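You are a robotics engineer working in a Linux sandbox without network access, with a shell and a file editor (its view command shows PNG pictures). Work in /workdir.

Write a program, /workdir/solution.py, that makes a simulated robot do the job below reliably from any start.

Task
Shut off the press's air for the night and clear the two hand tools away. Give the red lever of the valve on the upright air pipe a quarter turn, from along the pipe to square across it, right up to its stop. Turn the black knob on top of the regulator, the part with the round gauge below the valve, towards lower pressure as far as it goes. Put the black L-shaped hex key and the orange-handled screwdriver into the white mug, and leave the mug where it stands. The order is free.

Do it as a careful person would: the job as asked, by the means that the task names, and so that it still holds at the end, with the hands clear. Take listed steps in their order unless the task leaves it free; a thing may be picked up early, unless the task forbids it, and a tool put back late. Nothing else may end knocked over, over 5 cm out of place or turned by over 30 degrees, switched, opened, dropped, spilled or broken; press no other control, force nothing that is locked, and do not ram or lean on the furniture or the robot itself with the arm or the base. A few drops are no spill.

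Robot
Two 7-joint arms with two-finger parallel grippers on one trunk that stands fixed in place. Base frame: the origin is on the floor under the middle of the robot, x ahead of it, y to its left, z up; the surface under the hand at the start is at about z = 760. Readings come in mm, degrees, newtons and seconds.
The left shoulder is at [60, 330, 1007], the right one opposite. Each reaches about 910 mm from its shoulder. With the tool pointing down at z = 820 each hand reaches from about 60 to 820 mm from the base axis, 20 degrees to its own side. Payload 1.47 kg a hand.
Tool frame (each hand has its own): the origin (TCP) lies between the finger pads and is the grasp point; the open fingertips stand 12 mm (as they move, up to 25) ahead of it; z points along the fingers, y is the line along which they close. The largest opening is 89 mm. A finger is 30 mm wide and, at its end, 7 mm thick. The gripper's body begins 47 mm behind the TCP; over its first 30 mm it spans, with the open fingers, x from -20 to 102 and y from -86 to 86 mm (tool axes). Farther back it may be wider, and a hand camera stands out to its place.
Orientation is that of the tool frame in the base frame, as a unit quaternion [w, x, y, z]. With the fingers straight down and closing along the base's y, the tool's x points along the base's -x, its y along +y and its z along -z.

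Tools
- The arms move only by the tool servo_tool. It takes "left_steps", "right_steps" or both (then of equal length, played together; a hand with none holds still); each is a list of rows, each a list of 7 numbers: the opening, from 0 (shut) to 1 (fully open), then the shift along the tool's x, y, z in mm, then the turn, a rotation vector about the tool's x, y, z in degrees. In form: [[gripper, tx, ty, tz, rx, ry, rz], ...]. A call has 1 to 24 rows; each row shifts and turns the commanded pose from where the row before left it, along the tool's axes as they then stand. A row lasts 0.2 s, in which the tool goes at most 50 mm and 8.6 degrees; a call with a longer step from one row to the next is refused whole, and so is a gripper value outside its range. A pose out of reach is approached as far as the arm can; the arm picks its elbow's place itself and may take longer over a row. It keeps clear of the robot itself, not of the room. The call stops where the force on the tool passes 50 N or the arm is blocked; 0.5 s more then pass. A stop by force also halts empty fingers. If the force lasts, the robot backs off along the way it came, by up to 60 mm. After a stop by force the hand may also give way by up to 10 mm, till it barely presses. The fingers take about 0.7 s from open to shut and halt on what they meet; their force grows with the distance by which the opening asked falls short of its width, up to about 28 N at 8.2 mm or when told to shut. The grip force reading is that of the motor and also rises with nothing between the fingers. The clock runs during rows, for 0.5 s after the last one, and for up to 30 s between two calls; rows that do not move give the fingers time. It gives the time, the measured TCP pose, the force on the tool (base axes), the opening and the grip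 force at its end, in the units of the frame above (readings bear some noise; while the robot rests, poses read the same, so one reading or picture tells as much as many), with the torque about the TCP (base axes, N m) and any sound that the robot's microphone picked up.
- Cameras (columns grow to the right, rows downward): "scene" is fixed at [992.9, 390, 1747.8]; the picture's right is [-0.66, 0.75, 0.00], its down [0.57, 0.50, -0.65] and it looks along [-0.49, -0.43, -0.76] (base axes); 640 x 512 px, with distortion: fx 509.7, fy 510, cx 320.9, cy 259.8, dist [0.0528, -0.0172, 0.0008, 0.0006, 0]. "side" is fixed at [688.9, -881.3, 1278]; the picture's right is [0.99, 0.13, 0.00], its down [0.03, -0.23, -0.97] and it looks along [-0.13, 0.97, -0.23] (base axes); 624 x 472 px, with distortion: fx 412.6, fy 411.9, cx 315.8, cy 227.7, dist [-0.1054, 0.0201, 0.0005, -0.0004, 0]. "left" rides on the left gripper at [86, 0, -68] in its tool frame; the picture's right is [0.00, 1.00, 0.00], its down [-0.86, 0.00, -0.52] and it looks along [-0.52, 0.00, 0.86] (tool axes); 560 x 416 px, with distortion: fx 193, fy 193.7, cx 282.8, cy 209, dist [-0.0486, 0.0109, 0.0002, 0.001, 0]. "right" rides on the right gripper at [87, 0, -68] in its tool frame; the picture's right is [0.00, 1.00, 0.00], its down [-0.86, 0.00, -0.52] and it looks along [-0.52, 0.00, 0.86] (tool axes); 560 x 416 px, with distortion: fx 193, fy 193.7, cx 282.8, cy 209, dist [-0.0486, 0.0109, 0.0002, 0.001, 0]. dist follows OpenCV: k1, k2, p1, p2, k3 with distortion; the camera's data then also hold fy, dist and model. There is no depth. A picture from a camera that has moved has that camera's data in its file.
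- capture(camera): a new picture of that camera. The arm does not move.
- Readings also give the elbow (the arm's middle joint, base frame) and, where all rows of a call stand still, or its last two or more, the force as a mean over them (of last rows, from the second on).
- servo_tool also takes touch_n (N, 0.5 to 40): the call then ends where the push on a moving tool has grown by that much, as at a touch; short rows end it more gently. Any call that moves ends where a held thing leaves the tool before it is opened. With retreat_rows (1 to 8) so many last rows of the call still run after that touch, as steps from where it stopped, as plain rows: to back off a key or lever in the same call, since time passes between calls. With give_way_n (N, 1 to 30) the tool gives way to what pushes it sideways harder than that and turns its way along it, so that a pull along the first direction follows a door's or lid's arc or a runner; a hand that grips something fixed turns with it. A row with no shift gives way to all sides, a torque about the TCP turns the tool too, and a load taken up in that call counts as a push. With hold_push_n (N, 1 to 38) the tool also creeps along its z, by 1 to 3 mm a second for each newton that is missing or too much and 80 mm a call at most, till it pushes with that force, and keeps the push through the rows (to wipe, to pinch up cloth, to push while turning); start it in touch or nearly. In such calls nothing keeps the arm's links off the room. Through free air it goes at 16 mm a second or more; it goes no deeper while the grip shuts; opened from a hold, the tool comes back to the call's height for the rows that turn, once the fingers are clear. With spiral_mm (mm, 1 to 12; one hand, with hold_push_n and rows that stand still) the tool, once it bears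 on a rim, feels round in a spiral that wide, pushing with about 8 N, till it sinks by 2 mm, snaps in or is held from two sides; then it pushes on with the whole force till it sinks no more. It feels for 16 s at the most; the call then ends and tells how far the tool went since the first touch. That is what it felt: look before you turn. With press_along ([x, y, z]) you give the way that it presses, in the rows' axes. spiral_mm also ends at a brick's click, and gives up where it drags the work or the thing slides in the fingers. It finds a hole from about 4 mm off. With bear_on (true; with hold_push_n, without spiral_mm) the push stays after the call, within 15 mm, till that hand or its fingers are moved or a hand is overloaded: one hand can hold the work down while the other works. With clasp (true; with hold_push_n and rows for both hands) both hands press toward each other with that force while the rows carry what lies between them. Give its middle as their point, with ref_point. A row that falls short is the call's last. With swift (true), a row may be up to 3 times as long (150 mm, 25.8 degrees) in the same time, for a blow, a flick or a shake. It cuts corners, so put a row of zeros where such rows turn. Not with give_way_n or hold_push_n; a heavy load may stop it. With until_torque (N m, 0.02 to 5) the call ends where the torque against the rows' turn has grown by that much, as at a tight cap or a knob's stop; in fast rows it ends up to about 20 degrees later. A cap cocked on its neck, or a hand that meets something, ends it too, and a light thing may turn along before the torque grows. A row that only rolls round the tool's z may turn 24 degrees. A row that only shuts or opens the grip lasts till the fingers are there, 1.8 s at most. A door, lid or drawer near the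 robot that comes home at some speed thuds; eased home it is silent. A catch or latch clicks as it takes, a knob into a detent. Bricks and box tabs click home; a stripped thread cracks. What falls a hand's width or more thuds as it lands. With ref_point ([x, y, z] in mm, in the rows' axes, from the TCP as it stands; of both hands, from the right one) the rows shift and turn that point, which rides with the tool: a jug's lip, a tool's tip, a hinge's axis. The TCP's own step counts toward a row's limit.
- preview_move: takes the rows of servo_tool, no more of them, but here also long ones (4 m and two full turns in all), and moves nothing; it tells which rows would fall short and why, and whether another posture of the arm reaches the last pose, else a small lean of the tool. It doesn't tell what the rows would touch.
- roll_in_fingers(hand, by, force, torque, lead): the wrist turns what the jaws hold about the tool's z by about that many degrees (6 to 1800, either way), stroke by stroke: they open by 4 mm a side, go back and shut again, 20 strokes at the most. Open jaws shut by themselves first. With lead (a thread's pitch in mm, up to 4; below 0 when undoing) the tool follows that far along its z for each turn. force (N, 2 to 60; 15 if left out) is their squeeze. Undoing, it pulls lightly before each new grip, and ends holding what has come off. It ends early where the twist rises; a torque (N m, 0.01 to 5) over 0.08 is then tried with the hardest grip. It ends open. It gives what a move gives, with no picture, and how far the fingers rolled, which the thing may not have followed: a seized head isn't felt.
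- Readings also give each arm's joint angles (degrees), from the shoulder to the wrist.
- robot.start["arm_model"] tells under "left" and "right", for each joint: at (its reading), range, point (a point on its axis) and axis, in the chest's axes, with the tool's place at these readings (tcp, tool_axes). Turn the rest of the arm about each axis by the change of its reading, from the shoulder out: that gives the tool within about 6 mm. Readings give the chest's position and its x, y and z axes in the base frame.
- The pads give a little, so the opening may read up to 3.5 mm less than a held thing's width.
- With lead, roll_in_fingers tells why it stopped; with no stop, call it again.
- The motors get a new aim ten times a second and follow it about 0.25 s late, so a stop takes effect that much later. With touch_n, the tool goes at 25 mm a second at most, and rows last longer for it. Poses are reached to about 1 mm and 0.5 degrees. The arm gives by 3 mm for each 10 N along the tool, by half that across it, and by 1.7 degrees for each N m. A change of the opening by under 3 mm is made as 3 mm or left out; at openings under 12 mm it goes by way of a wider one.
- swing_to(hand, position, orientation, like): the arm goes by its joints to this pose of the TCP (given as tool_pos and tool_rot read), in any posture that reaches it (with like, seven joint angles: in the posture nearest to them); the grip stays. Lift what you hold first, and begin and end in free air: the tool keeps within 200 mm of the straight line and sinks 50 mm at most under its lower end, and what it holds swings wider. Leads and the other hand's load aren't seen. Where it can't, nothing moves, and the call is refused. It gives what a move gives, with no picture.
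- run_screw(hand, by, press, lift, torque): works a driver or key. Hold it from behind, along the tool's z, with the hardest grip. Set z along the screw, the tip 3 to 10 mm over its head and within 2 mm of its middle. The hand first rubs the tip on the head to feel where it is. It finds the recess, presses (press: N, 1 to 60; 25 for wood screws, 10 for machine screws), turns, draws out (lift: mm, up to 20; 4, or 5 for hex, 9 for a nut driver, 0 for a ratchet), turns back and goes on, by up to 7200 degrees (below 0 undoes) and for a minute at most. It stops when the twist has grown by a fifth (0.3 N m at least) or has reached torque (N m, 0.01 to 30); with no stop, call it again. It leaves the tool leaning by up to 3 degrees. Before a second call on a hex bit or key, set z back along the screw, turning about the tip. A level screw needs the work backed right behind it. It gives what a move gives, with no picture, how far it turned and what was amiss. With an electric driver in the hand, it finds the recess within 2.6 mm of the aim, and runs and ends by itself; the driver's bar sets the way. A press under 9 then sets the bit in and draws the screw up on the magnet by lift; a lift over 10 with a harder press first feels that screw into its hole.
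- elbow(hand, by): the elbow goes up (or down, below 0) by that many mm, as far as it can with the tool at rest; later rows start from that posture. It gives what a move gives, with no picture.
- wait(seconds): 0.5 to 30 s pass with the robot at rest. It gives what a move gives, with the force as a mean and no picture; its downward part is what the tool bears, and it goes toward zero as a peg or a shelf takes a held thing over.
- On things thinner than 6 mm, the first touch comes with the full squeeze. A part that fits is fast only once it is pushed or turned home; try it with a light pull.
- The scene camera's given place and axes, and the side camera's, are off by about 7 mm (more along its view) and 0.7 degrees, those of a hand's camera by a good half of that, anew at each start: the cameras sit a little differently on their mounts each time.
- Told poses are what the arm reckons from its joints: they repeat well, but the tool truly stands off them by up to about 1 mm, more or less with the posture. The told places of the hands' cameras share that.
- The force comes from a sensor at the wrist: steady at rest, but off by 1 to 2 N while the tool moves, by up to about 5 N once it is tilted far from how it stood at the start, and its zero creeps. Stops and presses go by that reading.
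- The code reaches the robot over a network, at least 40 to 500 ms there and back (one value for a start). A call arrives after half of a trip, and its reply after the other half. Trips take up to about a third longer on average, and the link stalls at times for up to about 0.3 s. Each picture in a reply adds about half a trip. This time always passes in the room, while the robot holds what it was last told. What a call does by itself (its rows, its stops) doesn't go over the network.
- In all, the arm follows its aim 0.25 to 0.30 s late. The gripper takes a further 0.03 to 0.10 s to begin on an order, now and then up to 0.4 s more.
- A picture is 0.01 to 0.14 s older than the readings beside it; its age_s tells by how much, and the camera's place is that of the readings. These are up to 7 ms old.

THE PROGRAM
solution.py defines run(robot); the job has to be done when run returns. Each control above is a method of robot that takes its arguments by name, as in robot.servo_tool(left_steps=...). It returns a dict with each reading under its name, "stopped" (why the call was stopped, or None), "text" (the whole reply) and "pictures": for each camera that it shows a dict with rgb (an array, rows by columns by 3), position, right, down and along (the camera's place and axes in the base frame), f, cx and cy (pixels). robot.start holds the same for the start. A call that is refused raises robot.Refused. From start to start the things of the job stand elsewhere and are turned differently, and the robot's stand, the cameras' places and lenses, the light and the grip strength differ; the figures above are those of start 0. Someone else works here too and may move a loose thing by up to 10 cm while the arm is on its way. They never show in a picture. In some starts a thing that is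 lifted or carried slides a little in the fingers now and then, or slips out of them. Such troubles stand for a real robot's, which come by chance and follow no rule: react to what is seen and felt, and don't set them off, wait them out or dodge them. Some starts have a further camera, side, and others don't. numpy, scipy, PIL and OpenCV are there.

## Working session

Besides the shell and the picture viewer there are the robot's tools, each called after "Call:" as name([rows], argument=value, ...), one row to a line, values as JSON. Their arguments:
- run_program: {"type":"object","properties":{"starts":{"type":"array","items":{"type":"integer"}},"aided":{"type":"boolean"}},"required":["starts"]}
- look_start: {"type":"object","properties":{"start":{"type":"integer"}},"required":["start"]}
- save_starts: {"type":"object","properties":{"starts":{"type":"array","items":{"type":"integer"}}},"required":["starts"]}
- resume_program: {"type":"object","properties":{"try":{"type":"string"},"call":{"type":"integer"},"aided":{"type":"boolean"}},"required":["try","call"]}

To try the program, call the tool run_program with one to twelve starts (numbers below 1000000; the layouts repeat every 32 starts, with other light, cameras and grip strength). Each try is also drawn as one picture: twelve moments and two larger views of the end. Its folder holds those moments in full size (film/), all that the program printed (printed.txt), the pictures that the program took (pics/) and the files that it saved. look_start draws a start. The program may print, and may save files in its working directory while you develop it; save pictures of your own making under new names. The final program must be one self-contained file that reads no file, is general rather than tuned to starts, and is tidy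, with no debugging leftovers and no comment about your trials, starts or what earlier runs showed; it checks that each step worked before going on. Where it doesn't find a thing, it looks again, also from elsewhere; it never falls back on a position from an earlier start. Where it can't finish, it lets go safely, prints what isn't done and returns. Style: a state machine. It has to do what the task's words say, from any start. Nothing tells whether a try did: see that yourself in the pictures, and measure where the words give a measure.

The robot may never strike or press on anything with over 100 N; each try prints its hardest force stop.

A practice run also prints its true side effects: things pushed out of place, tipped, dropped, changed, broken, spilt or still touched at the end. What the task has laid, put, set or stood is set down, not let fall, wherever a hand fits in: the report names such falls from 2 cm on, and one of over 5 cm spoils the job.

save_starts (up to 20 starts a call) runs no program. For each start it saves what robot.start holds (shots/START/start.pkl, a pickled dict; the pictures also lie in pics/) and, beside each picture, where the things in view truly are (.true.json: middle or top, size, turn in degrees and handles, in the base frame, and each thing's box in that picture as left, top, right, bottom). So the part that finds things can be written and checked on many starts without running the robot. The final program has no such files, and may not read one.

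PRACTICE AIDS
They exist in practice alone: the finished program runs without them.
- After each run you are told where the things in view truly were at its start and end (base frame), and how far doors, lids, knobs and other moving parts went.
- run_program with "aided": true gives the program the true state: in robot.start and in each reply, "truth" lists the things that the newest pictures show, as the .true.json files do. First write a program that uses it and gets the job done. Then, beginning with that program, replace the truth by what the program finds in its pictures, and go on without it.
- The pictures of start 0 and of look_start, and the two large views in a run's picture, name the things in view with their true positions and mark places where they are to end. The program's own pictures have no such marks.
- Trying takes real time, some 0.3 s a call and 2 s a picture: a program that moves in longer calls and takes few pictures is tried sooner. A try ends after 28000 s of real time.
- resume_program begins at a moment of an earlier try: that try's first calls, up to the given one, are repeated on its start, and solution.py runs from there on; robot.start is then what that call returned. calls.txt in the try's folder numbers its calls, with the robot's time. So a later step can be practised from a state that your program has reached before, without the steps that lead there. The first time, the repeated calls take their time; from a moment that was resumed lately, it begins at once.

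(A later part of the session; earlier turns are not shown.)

```bash
cd /workdir && cat src/c_world.py src/d_plan.py
```

```text
# ---------------------------------------------------------------- things and obstacles

@dataclass
class HandTool:
    """A tool's shape in its own frame; x runs towards the end that goes into the mug first."""
    name: str
    balls: np.ndarray        # centre and radius of balls that wrap it
    height: float            # of its origin over the bench as it lies
    droop: float             # of its x axis as it lies
    foot: np.ndarray         # middle of the end that goes in first
    thickness: float         # where it is held
    opening: float           # of the fingers before they take it
    release: float           # of the fingers to let it go
    tip_clearance: float     # of the fingers over the bench as they take it


KEY = HandTool("hex key", np.vstack([chain((-45, 0, 0, 2.8), (45, 0, 0, 2.8), 13),
                                     chain((45, 8, 0, 2.8), (45, 31, 0, 2.8), 4)]),
               2.5, 0.0, np.array([47.5, 8.0, 0.0]), 5.0, 24.0, 13.0, 0.0)
DRIVER = HandTool("screwdriver", np.vstack([chain((86, 0, 0, 17), (53, 0, 0, 16.5), 4),
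                                            chain((38, 0, 0, 15), (9, 0, 0, 12), 3),
                                            chain((-8, 0, 0, 3), (-99, 0, 0, 3), 10)]),
                  12.0, -3.5, np.array([102.0, 0.0, 0.0]), 24.0, 44.0, 42.0, 1.5)
SHAFT = replace(DRIVER, thickness=6.0, opening=24.0, release=24.0, tip_clearance=0.0)
RAISED_KEY = replace(KEY, opening=20.0, tip_clearance=3.0)
TOOLS = {tool.name: tool for tool in (KEY, DRIVER)}
KEY_BEND, KEY_PROP = 45.0, -8.0      # along the key: its short arm, and where it is laid on the screwdriver's shaft


def lying(tool, x, y, yaw, flipped=False):
    return np.array([x, y, BENCH + tool.height]), turn(Z, yaw) @ turn(Y, tool.droop) @ turn(X, 180 * flipped)


def tilted(key, degrees):
    """The key with its long arm raised about the short one."""
    bend, R = out_of(key, KEY_BEND * X), turn(np.cross(Z, key[1][:, 0]), degrees) @ key[1]
    return bend - KEY_BEND * R[:, 0], R


def load_of(tool, pose):
    return np.column_stack([out_of(pose, tool.balls[:, :3]), tool.balls[:, 3]])


def slope(key):
    return np.degrees(np.arcsin(-key[1][2, 0]))


def standing(x, y, yaw):
    return np.array([x, y, 0.0]), turn(Z, yaw)


def box(pose, low, high):
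    middle, half = (np.array(high) + low) / 2, (np.array(high) - low) / 2

    def distance(points):
        over = np.abs(into(pose, points) - middle) - half
        return np.linalg.norm(np.maximum(over, 0), axis=-1) + np.minimum(over.max(-1), 0)
    return distance


def tube(centre, outer, bottom, top, inner=None):
    inner = -outer if inner is None else inner

    def distance(points):
        radius = np.hypot(points[..., 0] - centre[0], points[..., 1] - centre[1])
        aside = np.maximum(radius - outer, inner - radius)
        beyond = np.maximum(points[..., 2] - top, bottom - points[..., 2])
        return np.hypot(np.maximum(aside, 0), np.maximum(beyond, 0)) + np.minimum(np.maximum(aside, beyond), 0)
    return distance


def heap(centres, radii):
    def distance(points):
        square = (points ** 2).sum(-1)[..., None] - 2 * points @ centres.T + (centres ** 2).sum(-1)
        return (np.sqrt(np.maximum(square, 0)) - radii).min(-1)
    return distance


def lever_pose(fitting, angle):
    """The lever's frame: origin at the pivot, z along the lever."""
    return out_of(fitting, PIVOT), fitting[1] @ turn(-X, angle)


def fixed_equipment(fitting):
    """The air fitting and the equipment that it serves, by name."""
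    def at(x, y):
        return out_of(fitting, (x, y, 0))
    bends = [(0, -125, 933), (-5, -175, 922), (-12, -200, 880), (-22, -220, 835), (-32, -250, 810), (-35, -300, 805)]
    hose = np.vstack([chain(a, b, 5) for a, b in zip(bends, bends[1:])])
    return [("pipe", tube(at(0, 0), 12.5, 920, 3000)),
            ("pipe", tube(at(0, 0), 20, 1088, 1160)),
            ("pipe", box(fitting, (-13, -75, 920), (13, 0, 946))),
            ("stand", box(fitting, (-33, -33, BENCH), (33, 33, BENCH + 7))),
            ("stand", box(fitting, (10, -20, BENCH), (24, 20, 1055))),
            ("stand", box(fitting, (-18, -21, 975), (24, 21, 995))),
            ("regulator", box(fitting, (-44, -118, 908), (23, -72, KNOB[2]))),
            ("regulator", tube(at(*KNOB[:2]), 18, 835, 910)),
            ("knob", tube(at(*KNOB[:2]), KNOB_RADIUS, KNOB[2], KNOB[2] + KNOB_HEIGHT)),
            ("hose", heap(out_of(fitting, hose), 6.0)),
            ("press", box(fitting, (-72, -1400, 798), (15, -299, 836))),
            ("press", box(fitting, (-85, -1400, BENCH), (60, -375, 836))),
            ("press", box(fitting, (-65, -1400, BENCH), (15, -465, 885))),
            ("rods", box(fitting, (-245, -1100, BENCH), (-70, -380, 800))),
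            ("rods", box(fitting, (-372, -1100, BENCH), (-245, -437, 800)))]


@dataclass
class World:
    """What has been seen so far."""
    fitting: tuple = None
    lever: float = 0.0
    mug: tuple = None                                # x towards its handle
    on_bench: dict = field(default_factory=dict)     # a tool's name: its pose
    in_mug: dict = field(default_factory=dict)       # a tool's name: where its foot and its top are from the mug's axis

    def obstacles(self):
        robot = standing(0, 0, 0)
        found = [("bench", lambda points: points[..., 2] - BENCH),
                 ("robot", tube((-30, 0), 55, 0, 1600)),
                 ("robot", box(robot, (-130, -170, 1470), (70, 170, 1700))),
                 ("robot", tube((60, 330), 62, 0, 1060)), ("robot", tube((60, -330), 62, 0, 1060))]
        if self.fitting is not None:
            found += fixed_equipment(self.fitting)
            found.append(("lever", box(lever_pose(self.fitting, self.lever), (-4, -9, -12), (4, 9, SLEEVE[1]))))
        if self.mug is not None:
            found.append(("mug", tube(self.mug[0], MUG_OUTER, BENCH, MUG_RIM, MUG_INNER)))
            found.append(("mug", box(self.mug, (MUG_OUTER, -14, BENCH + 20), (78, 14, MUG_RIM - 8))))
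            if DRIVER.name in self.in_mug:
                found.append(("mug", tube(self.mug[0], 85, MUG_RIM, MUG_RIM + 115)))
        for name, pose in self.on_bench.items():
            balls = load_of(TOOLS[name], pose)
            found.append((name, heap(balls[:, :3], balls[:, 3] + 5)))
        return found
# ---------------------------------------------------------------- planning

@dataclass
class Option:
    """One way to do a piece of work: the tool's poses, joined by straight moves."""
    poses: list
    cost: float = 0.0
    load: np.ndarray = None      # balls of what is carried, in the tool's frame
    detail: object = None


@dataclass
class Leg:
    """What holds on the way to a pose."""
    width: float                 # of the fingers
    touches: tuple = ()          # what the fingers and their load may touch
    loaded: bool = False
    slack: float = 0.0           # taken off the usual clearances


@dataclass
class Work:
    """Options that share their legs."""
    options: list
    legs: list
    hardest: int = 0             # the pose that is hardest to reach


@dataclass
class Route:
    hand: str
    option: Option
    joints: np.ndarray           # the posture at each pose
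    cost: float


class Planner:
    LINK_GAP, PALM_GAP, FINGER_GAP, SWING_GAP = 16.0, 7.0, 3.0, 22.0

    def __init__(self, start, world):
        self.arms = {hand: Arm(start, hand) for hand in HANDS}
        self.world = world
        self.rng = np.random.default_rng(1)

    def surroundings(self, hand, other_joints):
        other = self.arms[HANDS[hand == "left"]]
        in_tool = np.vstack([PALM_BALLS[-11:], (0, 55, -35, 40), (0, -55, -35, 40), (0, 0, -5, 40)])
        centres = other.balls(np.array([other_joints], float), in_tool[:, :3])[0]
        radii = np.r_[LINK_BALLS[:, 4], in_tool[:, 3]] + 15
        return self.world.obstacles() + [("other arm", heap(centres, radii))]

    def room(self, hand, q, width, obstacles, touches=(), load=None, gap=None):
        """For each posture, by how much the nearest part keeps more than its clearance."""
        parts = [PALM_BALLS, finger_balls(width), np.zeros((0, 4)) if load is None else load]
        in_tool = np.vstack(parts)
        centres = self.arms[hand].balls(q, in_tool[:, :3])
        gaps = np.repeat([self.LINK_GAP, self.PALM_GAP, self.FINGER_GAP, self.FINGER_GAP],
                         [len(LINK_BALLS)] + [len(part) for part in parts])
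        radii = np.r_[LINK_BALLS[:, 4], in_tool[:, 3]] + (gaps if gap is None else gap)
        least = np.full(len(q), np.inf)
        for name, distance in obstacles:
            span = slice(UPPER_ARM if name == "robot" else 0,
                         len(LINK_BALLS) + len(PALM_BALLS) if name in touches else None)
            least = np.minimum(least, (distance(centres[:, span]) - radii[span]).min(1))
        return least

    def trace(self, arm, q, first, last):
        """The postures that straight moves lead through, and which of the moves can be made."""
        shift = last[0] - first[0]
        spin = rotvec(first[1].transpose(0, 2, 1) @ last[1])
        count = int(np.ceil(max(1, np.linalg.norm(shift, axis=1).max() / 22,
                                np.degrees(np.linalg.norm(spin, axis=1).max()) / 8)))
        postures, fine = [q], np.ones(len(q), bool)
        for part in np.arange(1, count + 1) / count:
            q, missing = arm.settle(q, first[0] + part * shift,
                                    first[1] @ Rotation.from_rotvec(part * spin).as_matrix(), 3, 1e-4)
            fine &= (missing < 1) & arm.easy(q) & (np.abs(q - postures[-1]).max(1) < 28)
            postures.append(q)
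        return np.stack(postures, 1), fine

    def routes(self, hand, work, joints, from_here, tries):
        """The options that the arm can follow, cheapest first, with the postures of each leg."""
        arm, count = self.arms[hand], len(work.legs)
        points = np.reshape([[pose[0] for pose in option.poses] for option in work.options], (-1, count, 3))
        turns = np.reshape([[pose[1] for pose in option.poses] for option in work.options], (-1, count, 3, 3))
        which = np.flatnonzero(arm.reaches(points, turns).all(1))
        if not len(which):
            return
        if from_here:
            q = np.tile(joints, (len(which), 1))
            order = [(k - 1, k) for k in range(count)]
            tcp, R = arm.pose(joints)
            points = np.concatenate([points, np.broadcast_to(tcp, (len(points), 1, 3))], 1)
            turns = np.concatenate([turns, np.broadcast_to(R, (len(points), 1, 3, 3))], 1)
            reached, legs = {-1: q}, {}
        else:
            which = np.repeat(which, tries)
            goal = points[which, work.hardest], turns[which, work.hardest]
            q, _ = arm.settle(arm.guesses(goal[0], self.rng), *goal, 22, 2e-2)
            q, missing = arm.settle(q, *goal, 8, 1e-4)
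            fine = (missing < 0.5) & arm.easy(q)
            which, reached, legs = which[fine], {work.hardest: q[fine]}, {}
            order = [(k + 1, k) for k in range(work.hardest - 1, -1, -1)]
            order += [(k - 1, k) for k in range(work.hardest + 1, count)]
        for a, b in order:
            if not len(which):
                return
            leg, fine = self.trace(arm, reached[a], (points[which, a], turns[which, a]),
                                   (points[which, b], turns[which, b]))
            reached[b], legs[max(a, b)] = leg[:, -1], leg
            which = which[fine]
            reached, legs = ({k: q[fine] for k, q in kept.items()} for kept in (reached, legs))
        if not len(which):
            return
        postures = np.stack([reached[k] for k in range(count)], 1)
        elbow = arm.forward(postures[:, work.hardest])[2][:, 3]
        cost = (np.array([work.options[i].cost for i in which])
                + sum(np.abs(np.diff(leg, axis=1)).max(2).sum(1) for leg in legs.values()) / 100
                + np.abs(postures[:, 0] - joints).max(1) / 150
                + np.maximum(0, 1250 - elbow[:, 2]) / 150
                + np.maximum(0, np.abs(postures[..., ::2]).max((1, 2)) - 120) / 30
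                + np.maximum(0, 45 - postures[..., 3].min(1)) / 15)
        for i in np.argsort(cost):
            yield Route(hand, work.options[which[i]], postures[i], cost[i]), {k: leg[i] for k, leg in legs.items()}

    def plan(self, hand, work, joints, other_joints, from_here=False, tries=6, patience=1500):
        """The cheapest route that keeps clear of everything, or None."""
        obstacles = self.surroundings(hand, other_joints)
        best, cleared = None, 0
        for route, paths in itertools.islice(self.routes(hand, work, joints, from_here, tries), patience):
            if best and (route.cost > best.cost or cleared > 12):
                break
            least = np.inf
            if not from_here:
                least = self.room(hand, route.joints[:1], work.legs[0].width, obstacles, gap=self.SWING_GAP)[0]
            for k in sorted(paths, key=lambda k: abs(k - work.hardest)):
                if least < 0:
                    break
                leg = work.legs[k]
                load = route.option.load if leg.loaded else None
                least = min(least, self.room(hand, paths[k], leg.width, obstacles, leg.touches, load).min() + leg.slack)
            if least >= 0:
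                cleared += 1
                route.cost += max(0, 8 - least) / 8
                if best is None or route.cost < best.cost:
                    best = route
        return best

    def swing_path(self, hand, first, last, width, other_joints):
        """Postures to swing through from the first to the last, or None."""
        arm, obstacles = self.arms[hand], self.surroundings(hand, other_joints)
        least = min(0, self.room(hand, np.array([first, last]), width, obstacles, gap=self.SWING_GAP).min()) - 1

        def clear(a, b):
            q = chain(a, b, int(np.abs(b - a).max() / 3) + 2)
            return all(self.room(hand, part, width, obstacles, gap=self.SWING_GAP).min() >= least
                       for part in (q[::6], q))

        if clear(first, last):
            return [last]
        vias = np.vstack([(first + last) / 2 + self.rng.normal(0, 22, (60, 7)),
                          first + self.rng.normal(0, 20, (50, 7)), last + self.rng.normal(0, 20, (50, 7)),
                          arm.parked + self.rng.normal(0, 30, (40, 7))])
        vias = vias[arm.easy(vias) & (self.room(hand, vias, width, obstacles, gap=2 * self.SWING_GAP) > 0)]
        vias = sorted(vias, key=lambda q: np.linalg.norm(q - first) + np.linalg.norm(q - last))
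        leaving, arriving = [], []
        for via in vias:
            leaves, arrives = clear(first, via), clear(via, last)
            if leaves and arrives:
                return [via, last]
            leaving += [via] * leaves
            arriving += [via] * arrives
        for a, b in itertools.product(leaving[:12], arriving[:12]):
            if clear(a, b):
                return [a, b, last]
        return None
```

```bash
cd /workdir && cat src/e_ways.py src/f_body.py
```

```text
# ---------------------------------------------------------------- ways to do the work

SHUT_FINGERS = np.vstack([chain((x, 7 * side, tip_reach(0)), (x, 12 * side, tip_reach(0) - 36), 37)
                          for x in (-15, 15) for side in (-1, 1)])


@dataclass
class Push:
    """How the shut fingers lie against the lever's trailing side; they roll with it and bear on its far end."""
    fitting: tuple
    radius: float
    attitude: np.ndarray     # of the tool at the lever's stop

    def pose(self, angle, gap=0.0):
        """The tool's pose, and how far the fingers reach past the lever's front face."""
        lever = lever_pose(self.fitting, angle)
        R = self.attitude @ turn(Z, 86 - angle)
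        edges = SHUT_FINGERS @ R.T @ lever[1]
        x = 11 - edges[:, 0].max()
        beside = edges[np.abs(edges[:, 0] + x) <= SLEEVE_HALF[0] + 0.5]
        if not len(beside):
            beside = edges
        y = -SLEEVE_HALF[1] - gap - beside[:, 1].max()
        tips = edges[::37]
        reach = tips[tips[:, 1] > tips[:, 1].max() - 3, 0].max() + x + SLEEVE_HALF[0]
        return (out_of(lever, (x, y, self.radius - tips[:, 2].mean())), R), reach


def lever_work(fitting, angle):
    """Stand off, go in beside the lever, push it round, ease off, come out."""
    options = []
    for yaw, pitch, radius, roll in itertools.product(range(-30, 31, 10), (-12, 0, 12), (90, 76), (0, 90, -90)):
        push = Push(fitting, radius, fitting[1] @ aimed(yaw, pitch) @ turn(Z, roll))
        arc, reaches = zip(*(push.pose(a) for a in np.linspace(angle, 96, 7)))
        if min(reaches) > 9:
            first, last = push.pose(angle, 8)[0], push.pose(90, 8)[0]
            poses = [backed(first, 90), first, *arc[1:], last, backed(last, 90)]
            cost = (15 - min(reaches)) / 4 + (abs(yaw) + abs(pitch)) / 40 + (90 - radius) / 10 + (roll == 0)
            options.append(Option(poses, cost, detail=push))
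    return Work(options, [Leg(0)] + [Leg(0, ("lever",), slack=2)] * 9, hardest=2)


KNOB_OPENING = 52.0


def knob_work(fitting):
    """Stand off, then go round the knob from the start of a stroke to its end."""
    centre = out_of(fitting, KNOB + 22.5 * Z)
    options = []
    for middle, stroke, pitch, ahead in itertools.product(range(-48, 49, 6), (54, 38, 24, 14), (12, 4, 20), (11, 16)):
        grips = [backed((centre, fitting[1] @ aimed(middle + part * stroke, pitch)), ahead) for part in (-0.5, 0, 0.5)]
        cost = 80 / stroke + abs(pitch - 12) / 16 + (ahead - 11) / 5
        options.append(Option([backed(grips[0], 80), *grips], cost, detail=(stroke, ahead)))
    return Work(options, [Leg(KNOB_OPENING)] + [Leg(KNOB_OPENING, ("knob",), slack=2)] * 3, hardest=2)


def pinch(tool, point, along, pitch, roll=0.0, camera_behind=True):
    """The pose for taking a lying bar: the fingers aim at the point and lean along the bar by pitch."""
    along = unit(along * (1, 1, 0))
    R = turn(along, roll) @ turn(np.cross(along, Z), pitch) @ axes(-Z, -along if camera_behind else along)
    lowest = (np.vstack([tip_corners(tool.thickness), tip_corners(tool.opening)]) @ R.T)[:, 2].min()
    height = BENCH + tool.tip_clearance - lowest
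    return point + R[:, 2] * (height - point[2]) / R[2, 2], R


def grips(tool, pose):
    """Grips by the end that stays on top in the mug, each with its cost."""
    along = pose[1][:, 0]
    if tool is KEY:
        return [(pinch(KEY, out_of(pose, (-42, 0, 0)), along, 0), 0)]
    if tool is RAISED_KEY:
        return [(pinch(tool, out_of(pose, (-38 + pitch / 8, 0, 0)), along, pitch, roll, behind),
                 abs(pitch) / 30 + abs(roll) / 15)
                for (pitch, behind), roll in itertools.product(
                    ((0, True), (12, True), (-12, True), (24, False), (34, False)), (0, 12, -12))]
    return [(pinch(DRIVER, out_of(pose, (3 + pitch / 8, 0, 0)), along, pitch, roll, behind),
             abs(pitch) / 12 + abs(roll) / 5)
            for (pitch, behind), roll in itertools.product(
                ((0, True), (10, True), (-10, True), (0, False), (12, False), (22, False)), (0, 6, -6))]


def stances(tool, world):
    """Ways for a tool to stand in the mug: its yaw and lean, its foot's place and a cost.

    The key leans on the far wall and leaves the near half free; the handle goes down where there is most room.
    """
    floor = world.mug[0] + MUG_FLOOR * Z
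    spots = np.array([(x, y, 0) for x in range(-18, 19, 2) for y in range(-18, 19, 2)])
    heights = chain((0, 0, 4), (0, 0, MUG_RIM - MUG_FLOOR), 8)
    for yaw, lean in itertools.product(range(0, 360, 20), (13, 19) if tool.name == KEY.name else (3, 9, 15)):
        if tool.name == KEY.name:
            yield yaw, lean, floor + (17 - lean) * heading(yaw) + 14 * Z, abs(lean - 13) / 12
            continue
        axis = spots[:, None] + heights + heights[:, 2:] * np.tan(np.radians(lean)) * heading(yaw)
        room = MUG_INNER - np.linalg.norm(axis[..., :2], axis=2).max(1)
        for foot, top in world.in_mug.values():
            room = np.minimum(room, heap(chain(foot, top, 20), 2.5)(axis).min(1) + 2)
        for gap in (4, 12):
            yield yaw, lean, floor + spots[room.argmax()] + gap * Z, max(0, 27 - room.max()) / 3 + gap / 12


def placings(tool, held, stands):
    """The poses over the mug, in it and drawn back for a tool held at this pose in the hand, with their cost."""
    foot = out_of(held, tool.foot)
    upright = axes(-held[1][:, 0], Z).T
    for yaw, lean, spot, cost in stands:
        tip = turn(Z, yaw) @ turn(Y, lean)
        R = tip @ upright
        inside = (spot - R @ foot, R)
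        way_in, way_out = (tip[:, 2], -R[:, 2]) if tool is DRIVER else (Z, unit(Z - R[:, 2]))
        yield [shifted(inside, (MUG_RIM + 24 - spot[2]) * way_in), inside, shifted(inside, 85 * way_out)], cost


def placing_legs(tool):
    return [Leg(tool.thickness, (tool.name,), True), Leg(tool.thickness, (tool.name,), True, 2),
            Leg(tool.release, (tool.name,), slack=1)]


def in_hand(grip, pose):
    return into(grip, pose[0]), grip[1].T @ pose[1]


def taking_legs(tool):
    on_bench = (tool.name, "bench") + (DRIVER.name,) * (tool is RAISED_KEY)
    return [Leg(tool.opening), Leg(tool.opening, on_bench, slack=2), Leg(tool.thickness, on_bench, True, 2)]


def pick_work(tool, pose, world):
    """Stand off, take the tool, lift it, and stand it in the mug."""
    options, stands = [], list(stances(tool, world))
    for grip, cost in grips(tool, pose):
        held = in_hand(grip, pose)
        taking = [backed(grip, 80), grip, shifted(grip, 120 * Z)]
        options += [Option(taking + poses, cost + more, load_of(tool, held), held)
                    for poses, more in placings(tool, held, stands)]
    return Work(options, taking_legs(tool) + placing_legs(tool), hardest=1)


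def place_work(tool, held, world):
    options = [Option(poses, cost, load_of(tool, held)) for poses, cost in placings(tool, held, stances(tool, world))]
    return Work(options, placing_legs(tool), hardest=1)


def pinches(tool, pose, shoulder):
    """Grips that are good enough to slide a tool over the bench: the key anywhere, the screwdriver by its shaft."""
    if tool is KEY:
        part, spots = KEY, [((x, 0, 0), X) for x in (-32, -5, 21)] + [((45, 22, 0), Y)]
        leans = [(pitch, 0, skew) for pitch in (0, 15, 28, 38, 48, 57) for skew in (0, 20, -20)[:1 + 2 * (pitch > 30)]]
    else:
        part, spots = SHAFT, [((x, 0, 0), X) for x in (-30, -55, -80)]
        leans = [(pitch, roll, 0) for pitch in (0, 15, 28, 38, 48) for roll in (0, 12, -12, 22, -22)]
    for (spot, line), way, (pitch, roll, skew) in itertools.product(spots, (1, -1), leans):
        along = turn(Z, skew) @ pose[1] @ line * way
        if not pitch or along @ (pose[0] - shoulder) > 0:
            ahead = (15 / np.cos(np.radians(pitch)) - 5) * (pitch > 0)
            yield (pinch(part, out_of(pose, spot) + ahead * along, along, pitch, roll, camera_behind=False),
                   pitch / 30 + abs(roll) / 10 + abs(skew) / 20)


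def way_clear(tool, world):
    """The shortest slide that takes a tool well clear of the other one without pushing that."""
    own = load_of(tool, world.on_bench[tool.name])
    for name, pose in world.on_bench.items():
        if name == tool.name:
            continue
        balls = load_of(TOOLS[name], pose)
        ways = np.array([heading(yaw) for yaw in range(0, 360, 15)])[:, None] * np.arange(0, 120, 4)[:, None]
        gaps = (heap(balls[:, :3], balls[:, 3])(ways[:, :, None] + own[:, :3]) - own[:, 3]).min(2)
        gentle = np.minimum.accumulate(gaps, axis=1) >= min(gaps[0, 0], 5) - 1.5
        lengths = np.where(gentle & (gaps > 12), np.linalg.norm(ways, axis=2), np.inf)
        return ways[np.unravel_index(lengths.argmin(), lengths.shape)]
    return np.zeros(3)


def sliding_legs(tool):
    """The legs for standing off, taking, parting from the other tool and carrying."""
    off, taking, carrying = taking_legs(tool)
    return off, taking, replace(carrying, touches=("bench", *TOOLS)), carrying


def fetch_work(tool, world, shoulder, lift):
    """Stand off, pinch the tool where it can be reached, take it to a handier place at that lift, come away."""
    pose, options = world.on_bench[tool.name], []
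    places, clear = list(handy_places(tool, world, shoulder)), way_clear(tool, world)
    for grip, cost in pinches(tool, pose, shoulder):
        held = in_hand(grip, pose)
        for shift, more in places:
            there = shifted(grip, shift)
            poses = [backed(grip, 70), grip, shifted(grip, clear + Z), shifted(grip, clear + lift * Z),
                     shifted(there, lift * Z), there, shifted(backed(there, 50), 40 * Z)]
            options.append(Option(poses, cost + more, load_of(tool, held), held))
    off, taking, parting, carrying = sliding_legs(KEY if tool is KEY else SHAFT)
    return Work(options, [off, taking, parting, carrying, carrying, carrying, taking], hardest=1)


def handy_places(tool, world, shoulder):
    """Shifts that bring a tool well inside the free part of the bench, each with its cost."""
    point = out_of(world.on_bench[tool.name], (20 if tool is KEY else -20) * X)
    for distance, yaw in itertools.product((110, 180, 260), range(0, 360, 24)):
        place = point + distance * heading(yaw)
        x, y, _ = into(world.fitting, place)
        reach = np.linalg.norm((place - shoulder)[:2])
        if -480 < x < -90 and -280 < y < 30 and reach < max(590, np.linalg.norm((point - shoulder)[:2]) - 30):
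            crowding = max(0, 220 - np.linalg.norm((place - world.mug[0])[:2]))
            yield distance * heading(yaw), distance / 300 + max(0, reach - 520) / 40 + crowding / 30


def leanings(driver, flipped):
    """Poses of the key with its short arm on the bench and its long arm across the screwdriver's shaft."""
    for x, across in itertools.product((-42, -62), (90, -90, 75, -75, 105, -105)):
        crossing, yaw = out_of(driver, x * X) + 5.5 * Z, bearing(driver[1][:, 0]) + across
        rise = np.arcsin((crossing[2] - BENCH - KEY.height) / (KEY_BEND - KEY_PROP))
        middle = crossing + ((KEY_BEND - KEY_PROP) * np.cos(rise) - KEY_BEND) * heading(yaw)
        yield tilted(lying(KEY, *middle[:2], yaw, flipped), np.degrees(rise))


def prop_work(world, leaning, lift):
    """Stand off, pinch the key, bring it before the shaft, raise its long arm, lay that on the shaft, come away."""
    pose, options, clear = world.on_bench[KEY.name], [], way_clear(KEY, world)
    along = unit(leaning[1][:, 0] * (1, 1, 0))
    before = shifted(tilted(leaning, -slope(leaning)), (58 * along if lift < 20 else 0) + lift * Z)
    raised = shifted(tilted(leaning, 4), max(lift, 7) * Z)
    for behind in (True, False):
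        grip = pinch(KEY, out_of(pose, 21 * X), pose[1][:, 0], 0, camera_behind=behind)
        hand = in_hand(pose, grip)
        keys = [shifted(pose, clear + Z), shifted(pose, clear + lift * Z), before,
                shifted(raised, 58 * along * (lift < 20)), raised, shifted(leaning, 2 * Z)]
        poses = [(out_of(key, hand[0]), key[1] @ hand[1]) for key in keys]
        options.append(Option([backed(grip, 70), grip, *poses, backed(poses[-1], 70)],
                              np.linalg.norm(pose[0] - leaning[0]) / 300, load_of(KEY, in_hand(grip, pose)), leaning))
    off, taking, laying, carrying = sliding_legs(KEY)
    return Work(options, [off, taking, laying, carrying, carrying, carrying, laying, laying,
                          replace(laying, width=KEY.release, loaded=False)], hardest=1)


def look_work(target, distances, downs, yaws):
    """Poses from which the hand's camera looks at the target; the first of each list is liked best."""
    options = []
    for (i, distance), (j, down), yaw in itertools.product(enumerate(distances), enumerate(downs), yaws):
        R = aimed(yaw, down - CAMERA_TILT)
        camera = target - distance * aimed(yaw, down)[:, 2]
        options.append(Option([(camera - R @ CAMERA_AT, R)], (i + j) / 2 + abs(yaw - np.mean(yaws)) / 60))
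    return Work(options, [Leg(WIDEST)])
# ---------------------------------------------------------------- moving

def other(hand):
    return HANDS[hand == "left"]


class Body:
    """The robot's moves and readings."""

    def __init__(self, robot, planner):
        self.robot, self.planner, self.reading = robot, planner, robot.start
        self.aim = {hand: self.pose(hand) for hand in HANDS}
        self.asked = {hand: self.width(hand) for hand in HANDS}

    def pose(self, hand):
        w, x, y, z = self.reading[f"{hand}_tool_rot"]
        return np.array(self.reading[f"{hand}_tool_pos"], float), Rotation.from_quat([x, y, z, w]).as_matrix()

    def joints(self, hand):
        return np.array(self.reading[f"{hand}_joint angles"], float)

    def width(self, hand):
        return self.reading[f"{hand}_width"]

    def force(self, hand):
        return np.array(self.reading[f"{hand}_ft_force"], float)

    def servo(self, hand, steps, **stops):
        """Play rows of shifts and turns; gives the reason why they were stopped, or None."""
        opening = float(np.clip(self.asked[hand] / WIDEST, 0, 1))
        rows = [[opening, *map(float, step)] for step in steps]
        try:
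            self.reading = self.robot.servo_tool(**{f"{hand}_steps": rows}, **stops)
        except self.robot.Refused as refusal:
            raise Setback(f"a move was refused ({refusal})") from refusal
        if self.reading["stopped"]:
            self.aim[hand] = self.pose(hand)
        return self.reading["stopped"]

    def follow(self, hand, poses, pace=36.0, **stops):
        """Go straight from pose to pose, by pace mm a row at most; gives the reason of a stop, or None."""
        steps, (point, R) = [], self.aim[hand]
        for goal in poses:
            shift, spin = goal[0] - point, rotvec(R.T @ goal[1])
            count = int(np.ceil(max(1, np.linalg.norm(shift) / pace, np.degrees(np.linalg.norm(spin)) * 5 / pace)))
            for _ in range(count):
                step = [*(shift @ R / count), *np.degrees(spin / count)]
                point, R = point + shift / count, R @ Rotation.from_rotvec(spin / count).as_matrix()
                steps.append((step, (point, R)))
        for first in range(0, len(steps), 24):
            part = steps[first:first + 24]
            self.aim[hand] = part[-1][1]
            stopped = self.servo(hand, [step for step, _ in part], **stops)
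            if stopped:
                return stopped
        return None

    def go(self, hand, *poses, pace=36.0):
        """A move through free air, which has to arrive; what it misses by is made good once."""
        for way, tolerance in ((poses, 2.5), (poses[-1:], 7.0)):
            stopped = self.follow(hand, way, pace)
            if stopped:
                raise Setback(f"the {hand} hand was stopped on its way ({stopped})")
            point, R = self.pose(hand)
            if max(np.linalg.norm(point - way[-1][0]), 120 * np.linalg.norm(rotvec(R.T @ way[-1][1]))) < tolerance:
                return
            self.aim[hand] = point, R
        raise Setback(f"the {hand} hand fell short")

    def grip(self, hand, width):
        """Set the fingers' opening; gives the opening that they come to."""
        if abs(width - self.asked[hand]) > 0.5 or abs(width - self.width(hand)) > 3:
            self.asked[hand] = width
            self.servo(hand, [np.zeros(6)])
        return self.width(hand)

    def swing(self, hand, goal):
        """Go by the joints to a posture, in short hops along a path that keeps clear of the room."""
        arm = self.planner.arms[hand]
        for _ in range(4):
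            if arm.apart(self.joints(hand), goal) < 2:
                return
            path = self.planner.swing_path(hand, self.joints(hand), goal, self.width(hand), self.joints(other(hand)))
            if path is None:
                break
            if all(self.hop(hand, q) for q in self.hops(arm, self.joints(hand), path)):
                return
        raise Setback(f"the {hand} arm found no way to swing")

    def hops(self, arm, first, path):
        for last in path:
            heights = arm.forward(chain(first, last, 9))[0][:, 2]
            if np.abs(last - first).max() > 50 or heights.min() < heights[[0, -1]].min() - 20:
                yield from self.hops(arm, first, [(first + last) / 2, last])
            else:
                yield last
            first = last

    def hop(self, hand, q):
        """One swing; tells whether the arm came to that posture."""
        point, R = self.planner.arms[hand].pose(q)
        x, y, z, w = Rotation.from_matrix(R).as_quat().tolist()
        try:
            self.reading = self.robot.swing_to(hand=hand, position=point.tolist(), orientation=[w, x, y, z],
                                               like=q.tolist())
        except self.robot.Refused:
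            return False
        self.aim[hand] = self.pose(hand) if self.reading["stopped"] else (point, R)
        if self.reading["stopped"]:
            raise Setback(f"the {hand} arm was stopped in a swing ({self.reading['stopped']})")
        return self.planner.arms[hand].apart(self.joints(hand), q) < 60

    def park(self, hand):
        arm = self.planner.arms[hand]
        if arm.apart(self.joints(hand), arm.parked) > 60:
            self.swing(hand, arm.parked)

    def best_route(self, work):
        """The cheapest route of either hand, with the other one parked; work may depend on the hand."""
        routes = [self.planner.plan(hand, work(hand) if callable(work) else work, self.joints(hand),
                                    self.planner.arms[other(hand)].parked) for hand in HANDS]
        return min(filter(None, routes), key=lambda route: route.cost, default=None)

    def begin(self, route, width):
        """Bring the route's hand to its first pose, and the other one out of the way."""
        self.park(other(route.hand))
        self.swing(route.hand, route.joints[0])
        self.grip(route.hand, width)

    def route_from_here(self, hand, work):
        return self.planner.plan(hand, work, self.joints(hand), self.joints(other(hand)), from_here=True)
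```

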